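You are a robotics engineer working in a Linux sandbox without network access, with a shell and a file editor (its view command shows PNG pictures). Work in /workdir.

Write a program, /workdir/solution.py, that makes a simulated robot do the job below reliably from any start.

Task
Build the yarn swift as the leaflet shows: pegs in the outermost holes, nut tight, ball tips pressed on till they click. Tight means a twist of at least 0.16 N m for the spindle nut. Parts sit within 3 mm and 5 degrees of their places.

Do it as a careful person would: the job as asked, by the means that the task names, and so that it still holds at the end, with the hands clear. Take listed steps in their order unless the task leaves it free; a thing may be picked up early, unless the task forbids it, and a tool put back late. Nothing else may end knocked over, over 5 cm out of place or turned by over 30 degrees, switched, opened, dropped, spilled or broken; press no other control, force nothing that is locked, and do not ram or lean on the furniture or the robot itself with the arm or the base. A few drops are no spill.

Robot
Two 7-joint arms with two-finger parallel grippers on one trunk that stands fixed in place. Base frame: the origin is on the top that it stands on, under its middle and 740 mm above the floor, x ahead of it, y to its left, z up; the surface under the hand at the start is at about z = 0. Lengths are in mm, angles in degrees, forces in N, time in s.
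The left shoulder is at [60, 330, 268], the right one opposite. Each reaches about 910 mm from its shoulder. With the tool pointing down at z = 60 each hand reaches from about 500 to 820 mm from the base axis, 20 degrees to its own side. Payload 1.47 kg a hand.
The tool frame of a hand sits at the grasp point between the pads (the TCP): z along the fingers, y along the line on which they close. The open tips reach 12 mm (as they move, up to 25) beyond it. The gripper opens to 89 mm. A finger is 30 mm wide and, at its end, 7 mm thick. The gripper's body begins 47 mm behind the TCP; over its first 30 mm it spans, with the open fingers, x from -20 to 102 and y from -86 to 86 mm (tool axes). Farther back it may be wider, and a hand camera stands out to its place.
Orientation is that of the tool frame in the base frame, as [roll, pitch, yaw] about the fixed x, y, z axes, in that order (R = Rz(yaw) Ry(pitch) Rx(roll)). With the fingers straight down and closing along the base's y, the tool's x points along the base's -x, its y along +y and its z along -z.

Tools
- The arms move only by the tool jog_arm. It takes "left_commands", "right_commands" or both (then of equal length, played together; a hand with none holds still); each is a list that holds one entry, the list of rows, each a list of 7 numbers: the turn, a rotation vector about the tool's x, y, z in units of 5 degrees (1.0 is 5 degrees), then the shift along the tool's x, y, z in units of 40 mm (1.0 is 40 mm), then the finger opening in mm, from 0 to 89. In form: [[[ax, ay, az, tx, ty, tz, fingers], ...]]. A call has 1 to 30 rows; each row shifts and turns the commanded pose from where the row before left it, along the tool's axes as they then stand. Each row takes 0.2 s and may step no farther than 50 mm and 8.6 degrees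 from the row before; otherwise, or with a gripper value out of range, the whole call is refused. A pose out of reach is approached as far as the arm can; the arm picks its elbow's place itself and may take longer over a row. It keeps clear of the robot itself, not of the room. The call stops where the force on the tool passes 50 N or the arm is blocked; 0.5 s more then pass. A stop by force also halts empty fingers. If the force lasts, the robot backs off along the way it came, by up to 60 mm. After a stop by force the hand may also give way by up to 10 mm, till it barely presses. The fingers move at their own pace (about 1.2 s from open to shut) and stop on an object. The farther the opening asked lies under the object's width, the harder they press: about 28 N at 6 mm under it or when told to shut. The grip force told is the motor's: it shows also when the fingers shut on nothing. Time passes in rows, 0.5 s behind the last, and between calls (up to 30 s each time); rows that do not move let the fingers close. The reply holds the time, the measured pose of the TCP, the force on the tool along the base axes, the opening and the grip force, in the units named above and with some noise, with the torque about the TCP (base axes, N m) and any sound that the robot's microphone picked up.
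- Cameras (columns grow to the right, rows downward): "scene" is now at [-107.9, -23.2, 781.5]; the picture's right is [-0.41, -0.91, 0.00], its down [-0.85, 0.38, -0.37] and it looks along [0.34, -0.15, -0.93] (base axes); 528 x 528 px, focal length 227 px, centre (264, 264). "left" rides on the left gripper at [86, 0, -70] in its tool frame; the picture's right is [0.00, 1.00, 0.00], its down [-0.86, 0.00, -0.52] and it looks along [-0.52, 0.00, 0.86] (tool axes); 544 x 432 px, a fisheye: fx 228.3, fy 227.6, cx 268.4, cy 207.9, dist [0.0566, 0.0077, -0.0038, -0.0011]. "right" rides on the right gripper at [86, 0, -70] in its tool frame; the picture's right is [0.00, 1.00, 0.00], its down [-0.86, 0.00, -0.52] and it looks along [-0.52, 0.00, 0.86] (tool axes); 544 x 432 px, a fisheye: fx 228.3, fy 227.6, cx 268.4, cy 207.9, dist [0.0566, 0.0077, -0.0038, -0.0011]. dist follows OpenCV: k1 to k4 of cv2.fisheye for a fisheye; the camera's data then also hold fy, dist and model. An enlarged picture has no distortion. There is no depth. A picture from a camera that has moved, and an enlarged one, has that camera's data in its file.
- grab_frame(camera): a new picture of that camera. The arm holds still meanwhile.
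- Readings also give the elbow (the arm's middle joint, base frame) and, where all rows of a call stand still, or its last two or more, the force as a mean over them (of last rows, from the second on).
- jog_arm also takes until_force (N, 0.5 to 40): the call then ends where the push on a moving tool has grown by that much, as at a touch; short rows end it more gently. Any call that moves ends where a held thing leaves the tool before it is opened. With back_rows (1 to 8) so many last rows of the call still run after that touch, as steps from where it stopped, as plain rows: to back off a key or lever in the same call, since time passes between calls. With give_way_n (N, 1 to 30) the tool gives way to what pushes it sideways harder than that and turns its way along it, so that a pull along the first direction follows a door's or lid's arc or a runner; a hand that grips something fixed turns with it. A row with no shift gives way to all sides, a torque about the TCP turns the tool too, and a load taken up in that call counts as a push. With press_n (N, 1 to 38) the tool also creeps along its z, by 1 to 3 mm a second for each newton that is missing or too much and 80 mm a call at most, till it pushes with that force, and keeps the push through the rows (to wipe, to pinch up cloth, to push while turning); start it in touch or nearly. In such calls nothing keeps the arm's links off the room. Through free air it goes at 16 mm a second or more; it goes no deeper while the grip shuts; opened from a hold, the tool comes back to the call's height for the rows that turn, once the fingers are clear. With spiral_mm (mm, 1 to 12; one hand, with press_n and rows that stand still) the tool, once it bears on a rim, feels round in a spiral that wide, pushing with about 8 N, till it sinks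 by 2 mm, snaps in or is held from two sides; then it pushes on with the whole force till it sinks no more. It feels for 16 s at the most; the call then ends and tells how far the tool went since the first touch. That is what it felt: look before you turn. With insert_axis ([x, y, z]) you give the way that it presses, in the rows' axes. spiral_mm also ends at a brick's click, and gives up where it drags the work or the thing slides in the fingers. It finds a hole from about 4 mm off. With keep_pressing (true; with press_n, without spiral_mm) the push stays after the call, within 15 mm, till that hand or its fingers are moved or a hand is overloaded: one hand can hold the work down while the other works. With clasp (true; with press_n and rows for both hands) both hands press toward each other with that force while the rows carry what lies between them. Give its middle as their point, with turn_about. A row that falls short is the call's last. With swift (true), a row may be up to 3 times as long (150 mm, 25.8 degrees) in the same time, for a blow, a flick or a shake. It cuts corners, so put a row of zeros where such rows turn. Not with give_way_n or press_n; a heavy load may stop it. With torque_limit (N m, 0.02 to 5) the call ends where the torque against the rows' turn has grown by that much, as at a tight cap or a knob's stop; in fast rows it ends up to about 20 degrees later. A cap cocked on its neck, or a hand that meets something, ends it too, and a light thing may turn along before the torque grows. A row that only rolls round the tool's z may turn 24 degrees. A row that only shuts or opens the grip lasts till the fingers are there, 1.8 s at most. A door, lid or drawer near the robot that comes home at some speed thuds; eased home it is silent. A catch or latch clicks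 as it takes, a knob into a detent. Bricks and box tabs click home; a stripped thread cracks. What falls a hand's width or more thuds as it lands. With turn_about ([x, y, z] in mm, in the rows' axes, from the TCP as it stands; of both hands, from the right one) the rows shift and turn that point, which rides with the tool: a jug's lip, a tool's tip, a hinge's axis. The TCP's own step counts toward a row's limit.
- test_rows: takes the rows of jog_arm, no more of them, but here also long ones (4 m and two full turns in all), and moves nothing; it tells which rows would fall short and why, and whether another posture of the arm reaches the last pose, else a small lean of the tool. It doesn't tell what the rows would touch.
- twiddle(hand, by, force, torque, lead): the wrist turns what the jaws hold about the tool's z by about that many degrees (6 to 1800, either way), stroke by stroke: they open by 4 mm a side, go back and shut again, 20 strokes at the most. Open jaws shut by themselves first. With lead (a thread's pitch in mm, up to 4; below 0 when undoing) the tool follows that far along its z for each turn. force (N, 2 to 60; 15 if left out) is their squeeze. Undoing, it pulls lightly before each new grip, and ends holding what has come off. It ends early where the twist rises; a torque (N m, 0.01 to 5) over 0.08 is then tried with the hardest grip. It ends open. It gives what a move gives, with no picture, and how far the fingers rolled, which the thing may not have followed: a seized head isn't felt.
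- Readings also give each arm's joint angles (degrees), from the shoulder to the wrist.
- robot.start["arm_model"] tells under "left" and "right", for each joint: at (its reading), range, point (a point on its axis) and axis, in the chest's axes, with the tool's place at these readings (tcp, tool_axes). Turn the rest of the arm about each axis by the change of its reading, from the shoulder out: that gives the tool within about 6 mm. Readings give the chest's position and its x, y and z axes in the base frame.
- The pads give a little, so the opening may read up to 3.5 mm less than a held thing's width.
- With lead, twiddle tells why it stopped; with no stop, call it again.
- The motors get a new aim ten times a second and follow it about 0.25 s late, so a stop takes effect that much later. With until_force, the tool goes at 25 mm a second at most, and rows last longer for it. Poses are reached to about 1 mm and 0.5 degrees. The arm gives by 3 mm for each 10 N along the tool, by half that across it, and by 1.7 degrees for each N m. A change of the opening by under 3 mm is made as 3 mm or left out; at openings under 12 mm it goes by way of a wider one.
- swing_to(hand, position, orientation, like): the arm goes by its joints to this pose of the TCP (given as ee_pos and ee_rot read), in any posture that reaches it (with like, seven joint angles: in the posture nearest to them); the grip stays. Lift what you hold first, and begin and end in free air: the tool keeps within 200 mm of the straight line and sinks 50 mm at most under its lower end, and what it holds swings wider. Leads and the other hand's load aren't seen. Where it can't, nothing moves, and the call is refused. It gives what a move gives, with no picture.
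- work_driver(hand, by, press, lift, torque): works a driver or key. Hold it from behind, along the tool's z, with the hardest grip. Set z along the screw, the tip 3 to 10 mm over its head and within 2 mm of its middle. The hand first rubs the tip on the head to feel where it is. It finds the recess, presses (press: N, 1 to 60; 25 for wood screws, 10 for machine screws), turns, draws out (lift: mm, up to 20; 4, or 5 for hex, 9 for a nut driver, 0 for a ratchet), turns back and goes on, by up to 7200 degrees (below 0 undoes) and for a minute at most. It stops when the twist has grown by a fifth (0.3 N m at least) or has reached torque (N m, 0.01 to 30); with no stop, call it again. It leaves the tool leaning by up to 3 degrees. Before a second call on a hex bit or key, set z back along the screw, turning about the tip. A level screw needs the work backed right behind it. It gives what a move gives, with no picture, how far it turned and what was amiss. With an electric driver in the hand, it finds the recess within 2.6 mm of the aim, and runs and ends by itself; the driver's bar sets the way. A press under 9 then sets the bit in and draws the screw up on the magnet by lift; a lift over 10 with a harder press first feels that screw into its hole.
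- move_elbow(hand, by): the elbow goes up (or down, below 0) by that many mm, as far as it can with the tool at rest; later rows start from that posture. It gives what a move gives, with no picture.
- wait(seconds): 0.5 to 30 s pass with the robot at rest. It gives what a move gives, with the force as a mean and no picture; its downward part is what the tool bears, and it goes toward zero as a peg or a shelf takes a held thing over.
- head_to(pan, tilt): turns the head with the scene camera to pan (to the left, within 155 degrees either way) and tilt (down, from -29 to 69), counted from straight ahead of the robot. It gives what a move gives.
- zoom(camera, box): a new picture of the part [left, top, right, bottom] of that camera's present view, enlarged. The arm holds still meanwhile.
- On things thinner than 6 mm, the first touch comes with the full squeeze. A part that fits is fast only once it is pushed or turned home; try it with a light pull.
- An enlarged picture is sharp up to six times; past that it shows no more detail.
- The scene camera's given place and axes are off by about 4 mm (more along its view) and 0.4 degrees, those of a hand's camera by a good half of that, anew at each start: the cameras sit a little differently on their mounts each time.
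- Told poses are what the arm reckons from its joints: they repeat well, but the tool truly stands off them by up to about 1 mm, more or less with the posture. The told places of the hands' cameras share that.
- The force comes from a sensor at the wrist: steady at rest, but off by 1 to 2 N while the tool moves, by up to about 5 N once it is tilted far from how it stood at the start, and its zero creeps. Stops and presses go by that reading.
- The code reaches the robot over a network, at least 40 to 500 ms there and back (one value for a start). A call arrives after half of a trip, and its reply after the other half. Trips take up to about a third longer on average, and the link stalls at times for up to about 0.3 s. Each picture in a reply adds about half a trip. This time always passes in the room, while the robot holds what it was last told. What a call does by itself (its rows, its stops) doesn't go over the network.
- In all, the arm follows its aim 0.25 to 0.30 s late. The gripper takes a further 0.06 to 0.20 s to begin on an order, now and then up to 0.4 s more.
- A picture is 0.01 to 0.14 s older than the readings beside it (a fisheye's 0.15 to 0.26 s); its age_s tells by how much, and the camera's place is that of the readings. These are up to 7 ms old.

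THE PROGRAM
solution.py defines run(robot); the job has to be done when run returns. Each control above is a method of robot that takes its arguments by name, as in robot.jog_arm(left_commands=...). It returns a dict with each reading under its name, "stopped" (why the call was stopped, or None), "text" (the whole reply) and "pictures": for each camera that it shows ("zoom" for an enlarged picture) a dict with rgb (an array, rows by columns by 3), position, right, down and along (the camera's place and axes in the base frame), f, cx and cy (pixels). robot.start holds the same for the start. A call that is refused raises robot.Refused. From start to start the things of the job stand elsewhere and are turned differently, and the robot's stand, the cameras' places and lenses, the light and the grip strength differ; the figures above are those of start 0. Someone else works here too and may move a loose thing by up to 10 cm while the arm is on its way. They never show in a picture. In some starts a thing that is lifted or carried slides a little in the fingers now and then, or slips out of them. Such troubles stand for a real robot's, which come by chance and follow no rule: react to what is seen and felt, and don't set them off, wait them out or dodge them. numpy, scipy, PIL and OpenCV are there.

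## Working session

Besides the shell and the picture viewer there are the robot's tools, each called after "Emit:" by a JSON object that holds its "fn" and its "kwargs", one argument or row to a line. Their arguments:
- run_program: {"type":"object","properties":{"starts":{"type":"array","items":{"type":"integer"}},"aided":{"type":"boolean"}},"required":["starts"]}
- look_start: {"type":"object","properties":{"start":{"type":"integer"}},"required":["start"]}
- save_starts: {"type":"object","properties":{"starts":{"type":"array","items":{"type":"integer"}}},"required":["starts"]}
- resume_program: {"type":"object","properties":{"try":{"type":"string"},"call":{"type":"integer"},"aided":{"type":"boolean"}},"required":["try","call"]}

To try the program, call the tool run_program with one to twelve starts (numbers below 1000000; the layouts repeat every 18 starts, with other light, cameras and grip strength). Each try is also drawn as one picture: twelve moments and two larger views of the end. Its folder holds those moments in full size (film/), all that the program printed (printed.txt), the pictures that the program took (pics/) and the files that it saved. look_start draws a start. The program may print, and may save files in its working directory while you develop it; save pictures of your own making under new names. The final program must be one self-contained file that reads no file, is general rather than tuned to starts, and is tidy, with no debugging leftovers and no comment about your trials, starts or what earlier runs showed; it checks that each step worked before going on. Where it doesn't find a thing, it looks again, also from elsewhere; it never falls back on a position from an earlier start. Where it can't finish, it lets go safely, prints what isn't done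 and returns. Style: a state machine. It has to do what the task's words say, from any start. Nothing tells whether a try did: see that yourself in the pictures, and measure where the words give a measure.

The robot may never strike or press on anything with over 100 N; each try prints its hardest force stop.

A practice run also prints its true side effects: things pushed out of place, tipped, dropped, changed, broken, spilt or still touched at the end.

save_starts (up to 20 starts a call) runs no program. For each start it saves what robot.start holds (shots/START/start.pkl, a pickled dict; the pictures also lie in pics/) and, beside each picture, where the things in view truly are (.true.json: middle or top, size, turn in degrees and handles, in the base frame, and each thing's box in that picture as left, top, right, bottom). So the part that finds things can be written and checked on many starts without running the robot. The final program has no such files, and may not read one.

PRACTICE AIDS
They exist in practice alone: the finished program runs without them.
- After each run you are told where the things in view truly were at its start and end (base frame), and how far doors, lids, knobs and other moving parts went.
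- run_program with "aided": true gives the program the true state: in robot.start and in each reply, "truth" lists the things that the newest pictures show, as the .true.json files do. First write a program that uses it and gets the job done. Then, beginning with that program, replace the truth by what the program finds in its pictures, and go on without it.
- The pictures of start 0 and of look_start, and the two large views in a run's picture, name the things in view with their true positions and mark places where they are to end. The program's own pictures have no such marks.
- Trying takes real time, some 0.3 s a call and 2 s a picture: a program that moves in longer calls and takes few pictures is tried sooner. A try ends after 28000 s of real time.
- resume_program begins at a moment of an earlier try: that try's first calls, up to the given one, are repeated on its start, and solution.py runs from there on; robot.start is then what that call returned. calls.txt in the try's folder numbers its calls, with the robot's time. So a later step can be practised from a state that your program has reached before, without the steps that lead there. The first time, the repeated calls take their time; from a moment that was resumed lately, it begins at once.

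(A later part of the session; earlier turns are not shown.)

```bash
cd /workdir && ls -la src dev tmp runs | head -120 && wc -l src/*.py && cat src/00_head.py src/10_parts.py
```

```text
dev:
total 64
drwxr-xr-x 2 agent agent 4096 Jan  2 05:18 .
drwxr-xr-x 9 agent agent 4096 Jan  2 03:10 ..
-rw-r--r-- 1 agent agent 3535 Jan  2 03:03 base.py
-rw-r--r-- 1 agent agent  741 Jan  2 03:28 build.py
-rw-r--r-- 1 agent agent  928 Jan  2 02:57 cam.py
-rw-r--r-- 1 agent agent 2607 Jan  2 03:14 dimfit.py
-rw-r--r-- 1 agent agent  563 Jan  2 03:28 fits.py
-rw-r--r-- 1 agent agent 4388 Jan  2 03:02 kin.py
-rwxr-xr-x 1 agent agent  231 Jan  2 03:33 lg.sh
-rw-r--r-- 1 agent agent 5322 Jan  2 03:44 lib.py
-rw-r--r-- 1 agent agent  774 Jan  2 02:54 mont.py
-rw-r--r-- 1 agent agent  286 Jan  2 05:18 sides.py
-rw-r--r-- 1 agent agent 4207 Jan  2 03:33 trailer.py

runs:
total 184
drwxr-xr-x 46 agent agent 4096 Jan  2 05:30 .
drwxr-xr-x  9 agent agent 4096 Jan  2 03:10 ..
drwxr-xr-x  3 agent agent 4096 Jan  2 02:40 001_start0
drwxr-xr-x  4 agent agent 4096 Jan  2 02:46 003_start0
drwxr-xr-x  4 agent agent 4096 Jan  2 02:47 004_start17
drwxr-xr-x  4 agent agent 4096 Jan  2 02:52 005_start17
drwxr-xr-x  4 agent agent 4096 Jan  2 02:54 006_start17
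drwxr-xr-x  4 agent agent 4096 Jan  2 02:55 007_start17
drwxr-xr-x  4 agent agent 4096 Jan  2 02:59 008_start17
drwxr-xr-x  4 agent agent 4096 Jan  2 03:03 009_start0
drwxr-xr-x  4 agent agent 4096 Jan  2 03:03 009_start1
drwxr-xr-x  4 agent agent 4096 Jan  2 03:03 009_start2
drwxr-xr-x  4 agent agent 4096 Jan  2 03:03 009_start3
drwxr-xr-x  4 agent agent 4096 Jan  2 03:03 009_start4
drwxr-xr-x  4 agent agent 4096 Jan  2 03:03 009_start5
drwxr-xr-x  4 agent agent 4096 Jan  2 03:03 009_start6
drwxr-xr-x  4 agent agent 4096 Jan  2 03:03 009_start7
drwxr-xr-x  4 agent agent 4096 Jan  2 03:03 009_start8
drwxr-xr-x  4 agent agent 4096 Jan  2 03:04 010_start10
drwxr-xr-x  4 agent agent 4096 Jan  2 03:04 010_start11
drwxr-xr-x  4 agent agent 4096 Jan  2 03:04 010_start12
drwxr-xr-x  4 agent agent 4096 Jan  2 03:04 010_start13
drwxr-xr-x  4 agent agent 4096 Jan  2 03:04 010_start14
drwxr-xr-x  4 agent agent 4096 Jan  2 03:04 010_start15
drwxr-xr-x  4 agent agent 4096 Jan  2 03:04 010_start16
drwxr-xr-x  4 agent agent 4096 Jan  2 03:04 010_start17
drwxr-xr-x  4 agent agent 4096 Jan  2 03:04 010_start9
drwxr-xr-x  4 agent agent 4096 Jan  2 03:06 011_start12
drwxr-xr-x  4 agent agent 4096 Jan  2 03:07 012_start12
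drwxr-xr-x  4 agent agent 4096 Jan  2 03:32 013_start16
drwxr-xr-x  4 agent agent 4096 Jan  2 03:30 013_start3
drwxr-xr-x  4 agent agent 4096 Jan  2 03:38 014_start16
drwxr-xr-x  4 agent agent 4096 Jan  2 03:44 015_start16
drwxr-xr-x  4 agent agent 4096 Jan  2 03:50 016_start16
drwxr-xr-x  4 agent agent 4096 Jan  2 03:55 017_start16
drwxr-xr-x  4 agent agent 4096 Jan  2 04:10 018_start16
drwxr-xr-x  4 agent agent 4096 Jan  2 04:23 019_start16
drwxr-xr-x  4 agent agent 4096 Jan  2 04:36 020_start16
drwxr-xr-x  4 agent agent 4096 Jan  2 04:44 021_start16
drwxr-xr-x  4 agent agent 4096 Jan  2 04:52 022_start16
drwxr-xr-x  4 agent agent 4096 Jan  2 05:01 023_start16
drwxr-xr-x  4 agent agent 4096 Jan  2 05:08 024_start16
drwxr-xr-x  4 agent agent 4096 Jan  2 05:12 025_start16
drwxr-xr-x  4 agent agent 4096 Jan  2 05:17 026_start16
drwxr-xr-x  4 agent agent 4096 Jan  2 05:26 027_start16
drwxr-xr-x  4 agent agent 4096 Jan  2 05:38 028_start16

src:
total 84
drwxr-xr-x 2 agent agent  4096 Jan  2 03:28 .
drwxr-xr-x 9 agent agent  4096 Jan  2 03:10 ..
-rw-r--r-- 1 agent agent  2882 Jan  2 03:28 00_head.py
-rw-r--r-- 1 agent agent  5883 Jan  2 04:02 10_parts.py
-rw-r--r-- 1 agent agent 13891 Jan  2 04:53 20_vision.py
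-rw-r--r-- 1 agent agent  8718 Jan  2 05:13 30_arms.py
-rw-r--r-- 1 agent agent 10391 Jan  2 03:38 40_room.py
-rw-r--r-- 1 agent agent  7393 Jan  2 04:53 50_plan.py
-rw-r--r-- 1 agent agent 14497 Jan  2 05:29 60_job.py

tmp:
total 9308
drwxr-xr-x 2 agent agent    4096 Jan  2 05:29 .
drwxr-xr-x 9 agent agent    4096 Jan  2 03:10 ..
-rw-r--r-- 1 agent agent 2702390 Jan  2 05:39 a.png
-rw-r--r-- 1 agent agent    1125 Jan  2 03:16 avg.py
-rw-r--r-- 1 agent agent   62393 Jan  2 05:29 b.jpg
-rw-r--r-- 1 agent agent  903945 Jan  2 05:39 b.png
-rw-r--r-- 1 agent agent     363 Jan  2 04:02 b.py
-rw-r--r-- 1 agent agent     312 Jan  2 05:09 c.py
-rw-r--r-- 1 agent agent    2176 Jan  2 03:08 col.py
-rw-r--r-- 1 agent agent     724 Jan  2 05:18 common.py
-rw-r--r-- 1 agent agent     860 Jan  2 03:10 det.py
-rw-r--r-- 1 agent agent     805 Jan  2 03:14 dims.py
-rw-r--r-- 1 agent agent    2518 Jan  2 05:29 e.py
-rw-r--r-- 1 agent agent     894 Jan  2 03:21 edge.py
-rw-r--r-- 1 agent agent    7810 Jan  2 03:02 k.py
-rw-r--r-- 1 agent agent   41387 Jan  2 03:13 layouts.pkl
-rw-r--r-- 1 agent agent 3175456 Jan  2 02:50 m0.png
-rw-r--r-- 1 agent agent 2552332 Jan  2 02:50 m1.png
-rw-r--r-- 1 agent agent     820 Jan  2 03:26 o1
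-rw-r--r-- 1 agent agent     824 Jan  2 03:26 o2
-rw-r--r-- 1 agent agent    1132 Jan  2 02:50 ortho.py
-rw-r--r-- 1 agent agent    1513 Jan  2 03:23 reh.py
-rw-r--r-- 1 agent agent     858 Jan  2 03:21 sides.pkl
-rw-r--r-- 1 agent agent     398 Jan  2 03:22 site.py
  109 src/00_head.py
  134 src/10_parts.py
  302 src/20_vision.py
  179 src/30_arms.py
  201 src/40_room.py
  141 src/50_plan.py
  325 src/60_job.py
 1391 total
"""Builds the yarn swift as its leaflet shows.

Lengths are in mm, angles in degrees, forces in N. A pose is a 4 x 4 matrix. A part's own frame
lies in the middle of its underside (a peg's under its collar), z up and x along a bar.
"""
import math
from collections import namedtuple
from itertools import product

import cv2
import numpy as np
from scipy.optimize import least_squares
from scipy.sparse.csgraph import dijkstra
from scipy.spatial.transform import Rotation as Rot


class Trouble(Exception):
    """A step did not go as it should."""


# ---------------------------------------------------------------- geometry

UP = np.array([0., 0., 1.])


def norm(v):
    return np.linalg.norm(v, axis=-1)


def dot(a, b):
    return np.sum(a * b, -1)


def unit(v):
    return v / np.maximum(norm(v), 1e-9)[..., None]


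def wrap(deg, period=360.):
    return (deg + period / 2) % period - period / 2


def flat(deg):
    """Level unit vector(s) at a heading."""
    a = np.radians(deg)
    return np.stack([np.cos(a), np.sin(a), np.zeros_like(a)], -1)


def heading_of(v):
    return np.degrees(np.arctan2(v[..., 1], v[..., 0]))


def frame(place=(0, 0, 0), axes=np.eye(3)):
    place, axes = np.asarray(place, float), np.asarray(axes, float)
    pose = np.zeros(np.broadcast_shapes(place.shape[:-1], axes.shape[:-2]) + (4, 4))
    pose[..., :3, :3], pose[..., :3, 3], pose[..., 3, 3] = axes, place, 1
    return pose


def upright(place, yaw=0.):
    ahead = flat(np.asarray(yaw, float))
    return frame(place, np.stack([ahead, np.cross(UP, ahead), UP + 0 * ahead], -1))


def downward(place, heading, lean=0.):
    """Tool pose: fingers down, the camera toward heading, the wrist leaning that way by lean."""
    heading, lean = np.broadcast_arrays(np.asarray(heading, float), np.radians(lean))
    ahead, c, s = flat(heading), np.cos(lean)[..., None], np.sin(lean)[..., None]
    return frame(place, np.stack([ahead * c - UP * s, flat(heading - 90), -UP * c - ahead * s], -1))


def nudge(six):
    """Pose from a shift and a rotation vector."""
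    return frame(six[:3], Rot.from_rotvec(six[3:], degrees=True).as_matrix())


def shifted(pose, by):
    return frame(pose[..., :3, 3] + by, pose[..., :3, :3])


def raised(pose, by):
    return shifted(pose, UP * by)


def carry(pose, points):
    return np.asarray(points, float) @ pose[:3, :3].T + pose[:3, 3]


def place_of(pose):
    return pose[..., :3, 3]


def yaw_of(pose):
    return heading_of(pose[..., :3, 0])


def tilt_of(pose):
    return math.degrees(math.acos(np.clip(pose[2, 2], -1, 1)))


def turn_between(a, b):
    return Rot.from_matrix(a[:3, :3].T @ b[:3, :3]).as_rotvec(degrees=True)


def between(a, b, share):
    turn = Rot.from_rotvec(turn_between(a, b) * share, degrees=True).as_matrix()
    return frame(place_of(a) + (place_of(b) - place_of(a)) * share, a[:3, :3] @ turn)


inv = np.linalg.inv


# ---------------------------------------------------------------- shapes of the parts

def ring(centre, radius):
    rim = flat(np.linspace(0, 360, int(np.clip(5 * radius, 24, 64)), endpoint=False))
    return np.asarray(centre, float) + radius * rim, np.cross(UP, rim)


def stretch(a, b, spacing=3.):
    a, b = np.asarray(a, float), np.asarray(b, float)
    count = max(2, int(norm(b - a) / spacing))
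    shares = (np.arange(count)[:, None] + .5) / count
    return a + shares * (b - a), np.tile(unit(b - a), (count, 1))


class Drum(namedtuple('Drum', 'z0 r0 z1 r1 rims', defaults=('both',))):
    """A round solid about z; rims names the ends that show as edges."""

    def edges(self, eye):
        found = [ring((0, 0, z), r) for z, r, end in ((self.z0, self.r0, 'bottom'), (self.z1, self.r1, 'top'))
                 if self.rims in ('both', end)]
        grazing = (self.r0 + (self.r1 - self.r0) * (eye[2] - self.z0) / (self.z1 - self.z0)) / max(norm(eye[:2]), 1e-6)
        if abs(grazing) < .9 and self.z1 - self.z0 > 4:
            for side in flat(heading_of(eye) + np.array([1, -1]) * math.degrees(math.acos(grazing))):
                found.append(stretch(side * self.r0 + UP * self.z0, side * self.r1 + UP * self.z1, 2.))
        return found

    def holds(self, p):
        radius = np.interp(p[..., 2], (self.z0, self.z1), (self.r0, self.r1))
        return (p[..., 2] > self.z0) & (p[..., 2] < self.z1) & (norm(p[..., :2]) < radius - .05)


class Globe(namedtuple('Globe', 'z radius')):
    """A ball, cut off at z = 0."""

    def edges(self, eye):
        view = eye - UP * self.z
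        near = self.radius / norm(view)
        across = unit(np.cross(view, [.01, 1, 0]))
        axes = np.stack([across, np.cross(unit(view), across), unit(view)])
        points, tangents = ring((0, 0, self.radius * near), self.radius * math.sqrt(1 - near ** 2))
        points = points @ axes + UP * self.z
        return [(points[points[:, 2] > 0], (tangents @ axes)[points[:, 2] > 0])]

    def holds(self, p):
        return np.zeros(p.shape[:-1], bool)


class Block(namedtuple('Block', 'x0 x1 width z0 z1')):
    """A stretch of a bar."""

    def edges(self, eye):
        half = self.width / 2
        found = [stretch((self.x0, y, z), (self.x1, y, z)) for y in (-half, half) for z in (self.z0, self.z1)]
        return found + [stretch((x, -half, self.z1), (x, half, self.z1), 1.5) for x in (self.x0, self.x1)]

    def holds(self, p):
        return ((p[..., 0] > self.x0) & (p[..., 0] < self.x1) & (abs(p[..., 1]) < self.width / 2)
                & (p[..., 2] > self.z0) & (p[..., 2] < self.z1))


class Bore(namedtuple('Bore', 'x z radius')):
    """The mouth of a hole."""

    def edges(self, eye):
        return [ring((self.x, 0, self.z), self.radius)]

    def holds(self, p):
        return np.zeros(p.shape[:-1], bool)


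class Notch(namedtuple('Notch', 'x width z')):
    """Two edges across a bar, x from its middle."""

    def edges(self, eye):
        return [stretch((x, 3 - self.width / 2, self.z), (x, self.width / 2 - 3, self.z), 1.5) for x in (-self.x, self.x)]

    def holds(self, p):
        return np.zeros(p.shape[:-1], bool)


def bar(length, width, height, notch_up, holes=()):
    """A bar with chamfered edges; its middle hole comes last."""
    end, face, notch, mouth = length / 2, width - .4, width / 2 + .3, width / 2 + 1.8
    holes = [Bore(side * x, height, 5.15) for x in holes for side in (-1, 1)]
    if not notch_up:
        return [Block(-end, end, face, 0, height), *holes, Bore(0, height, 5.15)]
    return [Block(-end, -mouth, face, 0, height), Block(mouth, end, face, 0, height), Notch(notch, width, height - 1.5),
            Block(-notch, notch, face, 0, height / 2), *holes, Bore(0, height / 2, 5.15)]


def bored(height, side, face, hole):
    """The top of a turned part: its chamfer and its countersunk hole."""
    return [Drum(height - 1, side, height, face, 'top'), Bore(0, height, hole + 1), Bore(0, height - 1, hole)]


SPINDLE_TOP = 115.
SPINDLE = [Drum(95, 4.09, SPINDLE_TOP - 1.5, 4.09, 'none'), Drum(SPINDLE_TOP - 1.5, 4.09, SPINDLE_TOP, 3.05, 'top')]
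PEG_TOP, PEG_STEM = 101.5, 16.
PEG_HOLES = (120., 160., 200.)
PEG_RADIUS = PEG_HOLES[-1]
RACK_PLACES = (-84., -28., 28., 84.)

# The room that a thing takes: length, width, lowest and highest z. A round thing has no length.
Kind = namedtuple('Kind', 'patch length width bottom top solids')
KINDS = {
    'base': Kind('foot', 300, 40, 0, 22, bar(300, 40, 22, True)[:-1]),
    'foot': Kind('foot', 300, 40, 0, 22, bar(300, 40, 22, False)),
    'lower arm': Kind('arm', 440, 34, 0, 18, bar(440, 34, 18, True, PEG_HOLES)),
    'upper arm': Kind('arm', 440, 34, 0, 18, bar(440, 34, 18, False, PEG_HOLES)),
    'spacer': Kind('spacer', 0, 45, 0, 40, [Drum(0, 22, 12, 22, 'bottom'), Drum(12, 22, 39, 17.1, 'none')]
                   + bored(40, 17.1, 16.2, 4.5)),
    'washer': Kind('washer', 0, 32, 0, 8, [Drum(0, 16, 7, 16)] + bored(8, 16, 15.55, 4.45)),
    'nut': Kind('nut', 0, 29, 0, 14, bored(14, 14.5, 14.1, 4.3)),
    'ball': Kind('ball', 0, 28, 0, 24, [Globe(10, 13.9)]),
    'peg': Kind(None, 0, 14, -PEG_STEM, PEG_TOP,
                [Drum(0, 14.2, 3.8, 14.2), Drum(6, 7, 91.3, 7, 'top'), Drum(91.3, 4, PEG_TOP - 2, 4, 'none'),
                 Drum(PEG_TOP - 2, 4, PEG_TOP, 2.9, 'top')]),
    'rack': Kind('rack', 232, 50, 0, 22, None),
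    'leaflet': Kind('leaflet', 430, 10, 0, 263, None),
}
# What lies on the table at the start, by its look from afar.
KIT = {'arm': ('lower arm', 'upper arm'), 'foot': ('base', 'foot'), 'leaflet': ('leaflet',), 'rack': ('rack',),
       'spacer': ('spacer',), 'washer': ('washer',) * 2, 'nut': ('nut',), 'ball': ('ball',) * 4}


class Part:
    def __init__(self, name, pose):
        self.name, self.pose, self.fitted = name, pose, False

    @property
    def kind(self):
        return KINDS[self.name]
```

```bash
cd /workdir && cat src/20_vision.py
```

```text
# ---------------------------------------------------------------- pictures

# Colours as log(R/G), log(G/B) and log(G) against the table's: (middle, spread).
COLOURS = {
    'table': ((0, 0, -.1), (.09, .09, .7)),
    'white': ((.17, .2, .7), (.08, .09, .3)),
    'paper': ((.2, .27, .45), (.08, .1, .35)),
    'pine': ((.32, .48, .5), (.09, .14, .3)),
    'walnut': ((.42, .32, -.3), (.12, .11, .45)),
    'oak': ((.4, .52, -.15), (.1, .13, .4)),
    'cherry': ((.68, .52, -.4), (.13, .18, .5)),
    'red': ((1.08, .24, -.7), (.22, .14, .6)),
    'brass': ((.45, 1.15, -.1), (.17, .35, .6)),
}
TO_TONES = np.array([[1, 0, 0], [-1, 1, 1], [0, -1, 0]], np.float32)


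def sample(image, pixels):
    """The image at pixel places of any shape; NaN outside of it."""
    spots = pixels.reshape(-1, pixels.shape[-2], 2).astype(np.float32)
    found = cv2.remap(image, spots, None, cv2.INTER_LINEAR, borderValue=(np.nan,) * 4)
    return found.reshape(pixels.shape[:-1] + image.shape[2:])


class Picture:
    """A pinhole picture, its camera's told pose and the correction of that pose."""

    def __init__(self, data, mount=np.eye(4), gripper=None):
        self.gripper = gripper
        axes = np.stack([data['right'], data['down'], data['along']], 1)
        self.told = frame(data['position'], Rot.from_matrix(axes).as_matrix())
        self.pose = self.told @ mount
        self.focal, self.centre = data['f'], np.array([data['cx'], data['cy']]) - .5
        self.rgb = np.asarray(data['rgb'], np.float32)

    def project(self, points):
        local = (points - place_of(self.pose)) @ self.pose[:3, :3]
        return self.focal * local[..., :2] / np.maximum(local[..., 2:], 1e-3) + self.centre

    def scale(self, point):
        """Pixels per mm at a point."""
        return self.focal / ((point - place_of(self.pose)) @ self.pose[:3, 2])

    def hides(self, points):
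        """Which points lie behind the fingers or the body of the camera's own gripper."""
        if self.gripper is None:
            return np.zeros(len(points), bool)
        tool, opening, reach = self.gripper
        points, eye = carry(inv(tool), points), carry(inv(tool), place_of(self.pose))
        x, y, z = np.moveaxis(eye + (points - eye)[:, None] * np.linspace(.3, 1, 60)[:, None], -1, 0)
        out = abs(y) - opening / 2
        finger = (abs(x) < 16) & (z < reach + 1) & (out > -.5) & (out < np.interp(z, (-30, -5, reach), (45, 14, 9)))
        return np.any(finger | (x < 21) & (z < -45), 1)

    def tones(self, blur):
        return np.log(cv2.GaussianBlur(self.rgb, (0, 0), blur) + 6) @ TO_TONES

    def table_tone(self):
        """The tone of the blue table top, which serves as the white balance."""
        tones = self.tones(2)[::4, ::4].reshape(-1, 3)
        warmth = tones[:, 0] + tones[:, 1]
        return np.median(tones[warmth < np.percentile(warmth, 8) + .13], 0)

    def slopes(self, blur):
        """Structure tensor (xx, xy, yy) of the colour, with light and shade counting less."""
        image = np.log(cv2.GaussianBlur(self.rgb, (0, 0), blur) + 20) @ TO_TONES
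        image *= np.float32([1, 1, .4]) * blur
        dy, dx = np.gradient(image, axis=(0, 1))
        return np.stack([(dx * dx).sum(2), (dx * dy).sum(2), (dy * dy).sum(2)], 2)


def likeness(tones, *colours):
    """How much each tone looks like one of the colours, from 0 to 1."""
    miss = np.min([np.sum(((tones - COLOURS[c][0]) / COLOURS[c][1]) ** 2, -1) for c in colours], 0)
    return np.nan_to_num(1 / (1 + (miss / 5) ** 3)).astype(np.float32)


# ---------------------------------------------------------------- finding things from afar

# Seen from above at a height: a rectangle, or a disc (no width), of some colours on the table.
Patch = namedtuple('Patch', 'colours height length width')
PATCHES = {
    'foot': Patch(('walnut',), 18, 300, 40),
    'arm': Patch(('pine',), 15, 440, 34),
    'rack': Patch(('oak', 'cherry'), 20, 232, 50),
    'leaflet': Patch(('paper',), 0, 420, 10),
    'spacer': Patch(('cherry',), 20, 40, 0),
    'washer': Patch(('white',), 6, 32, 0),
    'nut': Patch(('brass',), 8, 26, 0),
    'ball': Patch(('red',), 12, 26, 0),
}
CELL = 2.5
Sighting = namedtuple('Sighting', 'score pose')


def patch_points(kind):
    """Sample points inside a thing's patch and around it."""
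    _, _, length, width = PATCHES[kind]
    if not width:
        rim = flat(np.arange(0, 360, 22.5))[:, :2]
        return (np.vstack([rim * length * .27, rim * length * .38]),
                np.vstack([rim * (length * .62 + 4), rim * (length * .62 + 8)]))
    along = np.linspace(4 - length / 2, length / 2 - 4, 16)
    ends = [(s * (length / 2 + gap), 0) for s in (1, -1) for gap in (6, 9, 12, 16)]
    if kind == 'leaflet':
        return np.array([(x, 5) for x in along]), np.array([(x, -9) for x in along] + ends)
    inside = [(x, s * (width / 2 - 5)) for x in along for s in (1, -1)]
    return np.array(inside), np.array([(x, s * (width / 2 + 9)) for x in along for s in (1, -1)] + ends)


def sight(picture, kind, count):
    """The best places of a kind of thing in a picture from high up."""
    colours, height, length, width = PATCHES[kind]
    eye = place_of(picture.pose)
    corner = np.array([-300., eye[1] - 700])
    cells = np.stack(np.meshgrid(np.arange(450), np.arange(560), indexing='ij'), -1)
    ground = np.dstack([corner + CELL * cells, np.full(cells.shape[:2], height)])
    tones = sample(picture.tones(.8), picture.project(ground)) - picture.table_tone()
    own = likeness(tones, *colours)
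    around = likeness(tones, 'table', *(('cherry',) if kind == 'rack' else ()))
    inside, outside = patch_points(kind)

    def rate(spots, yaws):
        turns = upright((0, 0, 0), yaws)[:, :2, :2] / CELL
        means = [np.nan_to_num(sample(image, (spots[:, None] + points @ turns.transpose(0, 2, 1))[..., ::-1])).mean(1)
                 for image, points in ((own, inside), (around, outside))]
        return means[0] * means[1]

    step = 2 if width else 1
    seeds = np.argwhere(cv2.blur(own, (5, 5))[::step, ::step] > .25)[:30000] * step
    if not len(seeds):
        return []
    yaws = [0] if not width else np.arange(-140, -39, 3) if kind == 'leaflet' else np.arange(0, 180, 3)
    scores = np.array([rate(seeds, np.full(len(seeds), yaw)) for yaw in yaws])
    best, found = scores.max(0), []
    fine = np.stack(np.meshgrid(*[np.linspace(-3, 3, 13)] * 2, np.linspace(-3, 3, 13) if width else [0]), -1)
    while len(found) < count and best.max() > .15:
        i = best.argmax()
        trials = fine.reshape(-1, 3) + [*seeds[i], yaws[scores[:, i].argmax()]]
        rates = rate(trials[:, :2], trials[:, 2])
        x, y, yaw = trials[rates >= rates.max() * .97].mean(0)
        pose = upright([*(corner + CELL * np.array([x, y])), 0], yaw)
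        found.append(Sighting(float(rates.max()), pose))
        local = abs((seeds - [x, y]) * CELL @ pose[:2, :2])
        best[(local[:, 0] < length * .7) & (local[:, 1] < (width or length) * .7)] = 0
    return found


def table_sides(pictures):
    """The y of the table's right and left edge, as far as the pictures show it."""
    ys = np.arange(-1300., 1300, 10)
    ground = np.stack(np.meshgrid(np.arange(0., 700, 10), ys, [0.]), -1)[:, :, 0]
    blue = np.max([likeness(sample(p.tones(.8), p.project(ground)) - p.table_tone(), 'table') for p in pictures], 0)
    rows = ys[np.sum(blue > .6, 1) >= 8]
    if not len(rows):
        raise Trouble('the table is not in view')
    return rows.min(), rows.max()


# ---------------------------------------------------------------- measuring from near by

def outline(solids, pose, eye):
    """Points on the edges that an eye sees of a body, and their directions, in its own frame."""
    eye = carry(inv(pose), eye)
    points, tangents = (np.vstack(v) for v in zip(*(e for s in solids for e in s.edges(eye))))
    rays = points[:, None] + unit(eye - points)[:, None] * np.geomspace(1.2, 110, 22)[:, None]
    seen = ~np.any([s.holds(rays).any(1) for s in solids], 0)
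    return points[seen], tangents[seen]


def edge_strength(slopes, pixels, normals):
    xx, xy, yy = np.moveaxis(sample(slopes, pixels), -1, 0)
    u, v = normals[..., 0], normals[..., 1]
    across = np.maximum(xx * u * u + 2 * xy * u * v + yy * v * v, 0)
    return np.sqrt(across) - np.sqrt(np.maximum(xx + yy - across, 0))


class Trace:
    """A body's outline in one picture, and the picture's edges next to it."""
    MARGIN = 6

    def __init__(self, picture, solids, pose):
        self.picture = picture
        points, tangents = outline(solids, pose, place_of(picture.pose))
        pixels = picture.project(carry(pose, points))
        inside = np.all((pixels > self.MARGIN) & (pixels < len(picture.rgb) - self.MARGIN), 1)
        inside &= ~picture.hides(carry(pose, points))
        self.points, self.pixels = points[inside], pixels[inside]
        ahead = picture.project(carry(pose, self.points + .1 * tangents[inside])) - self.pixels
        self.normals = unit(ahead[:, ::-1] * [1, -1])
        self.scale = picture.scale(carry(pose, self.points))

    def snap(self, slopes, span):
        """Takes for each point the strongest edge within span mm across the outline."""
        offsets = np.linspace(-span, span, 33)
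        steps = self.normals[:, None] * (self.scale[:, None] * offsets)[..., None]
        strength = np.nan_to_num(edge_strength(slopes, self.pixels[:, None] + steps, self.normals[:, None]))
        peaks = np.zeros_like(strength)
        middle = strength[:, 1:-1]
        peaks[:, 1:-1] = middle * ((middle >= strength[:, 2:]) & (middle >= strength[:, :-2]))
        rows, best = np.arange(len(peaks)), (peaks * (1 - .6 * (offsets / span) ** 2)).argmax(1)
        self.edges = self.pixels + steps[rows, best]
        self.weights = np.clip(peaks[rows, best] / .02 - .2, 0, 1)

    def misses(self, pose):
        pixels = self.picture.project(carry(pose, self.points))
        return np.sum((pixels - self.edges) * self.normals, 1) / self.scale


Fit = namedtuple('Fit', 'pose support traces')


def fit(pictures, solids, guess, spread, search):
    """Lays a body's outline on the edges in the pictures.

    spread tells how far the pose may be off, as shift and turn in the guess's own axes. The
    shifts up to search (by axis) are tried out first. support is the share of the outline found.
    """
    spread, six = np.array(spread, float), np.zeros(6)
    free = spread > 0
    traces = [Trace(p, solids, guess) for p in pictures]
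    if min(len(t.points) for t in traces) < 12:
        return Fit(guess, 0., traces)
    step = max(.5, max(search) / 20)
    grid = np.stack(np.meshgrid(*[np.arange(-(s // step), s // step + 1) * step for s in search]), -1).reshape(-1, 3)
    score = 0
    for t in traces:
        few = slice(None, None, 1 + len(t.points) // 250)
        pixels = t.picture.project(carry(guess, t.points[few] + grid[:, None]))
        blur = max(1.2, .8 * step * np.median(t.scale))
        strength = np.nan_to_num(edge_strength(t.picture.slopes(blur), pixels, t.normals[few]))
        score = score + (strength / (abs(strength) + .04)).mean(1)
    six[:3] = grid[np.argmax(score)]
    slopes = [p.slopes(1.5) for p in pictures]

    def pose_at(values):
        six[free] = values
        return guess @ nudge(six)

    def residuals(values):
        pose = pose_at(values)
        return np.concatenate([t.weights * t.misses(pose) for t in traces] + [.25 * values / spread[free]])

    pose = guess @ nudge(six)
    for span in (2.5, 1.6, 1., .7):
        traces = [Trace(p, solids, pose) for p in pictures]
        if min(len(t.points) for t in traces) < 12:
            return Fit(guess, 0., traces)
        for t, s in zip(traces, slopes):
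            t.snap(s, span)
        pose = pose_at(least_squares(residuals, six[free], loss='cauchy', f_scale=span / 4, max_nfev=12).x)
    support = min(np.mean(t.weights * (abs(t.misses(pose)) < .5)) for t in traces)
    return Fit(pose, float(support), traces)


def shows(picture, solids, pose):
    """The share of a body's outline that the picture shows at a pose."""
    trace = Trace(picture, solids, pose)
    if len(trace.points) < 12:
        return 0.
    trace.snap(picture.slopes(1.5), 1.5)
    return float(np.mean(trace.weights * (abs(trace.misses(pose)) < 1.2)))


def best_turn(picture, solids, pose, span):
    """The pose, turned about its z by up to span, at which a body's outline lies best on the picture's edges."""
    slopes, poses = picture.slopes(3), pose @ upright((0, 0, 0), np.arange(-span, span + .1, .75))

    def score(trial):
        trace = Trace(picture, solids, trial)
        if len(trace.points) < 12:
            return -1
        strength = np.nan_to_num(edge_strength(slopes, trace.pixels[None], trace.normals))
        return np.mean(strength / (abs(strength) + .04))

    return max(poses, key=score)


def fit_mount(pictures, solids, guess):
    """Corrects a camera's place on its hand from pictures of one body: the correction and the body's pose."""
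    spread = np.array([2.5] * 3 + [.25] * 3 + [30, 30, .3, 5])
    values = np.zeros(10)

    def pose_at(v):
        for picture in pictures:
            picture.pose = picture.told @ nudge(v[:6])
        return guess @ upright(v[6:9], v[9])

    def residuals(v):
        pose = pose_at(v)
        return np.concatenate([t.weights * t.misses(pose) for t in traces] + [.5 * v / spread])

    for search in (10, 2):
        pose = pose_at(values)
        fits = [fit([p], solids, pose, (5, 5, 1.5, 0, 0, 2), (search, search, 0)) for p in pictures]
        traces = [f.traces[0] for f in fits if f.support > .35]
        if len(traces) < 3:
            raise Trouble('the spindle is not seen well enough to check the camera')
        values = least_squares(residuals, values, loss='soft_l1', f_scale=.25, max_nfev=30).x
    return nudge(values[:6]), pose_at(values)
```

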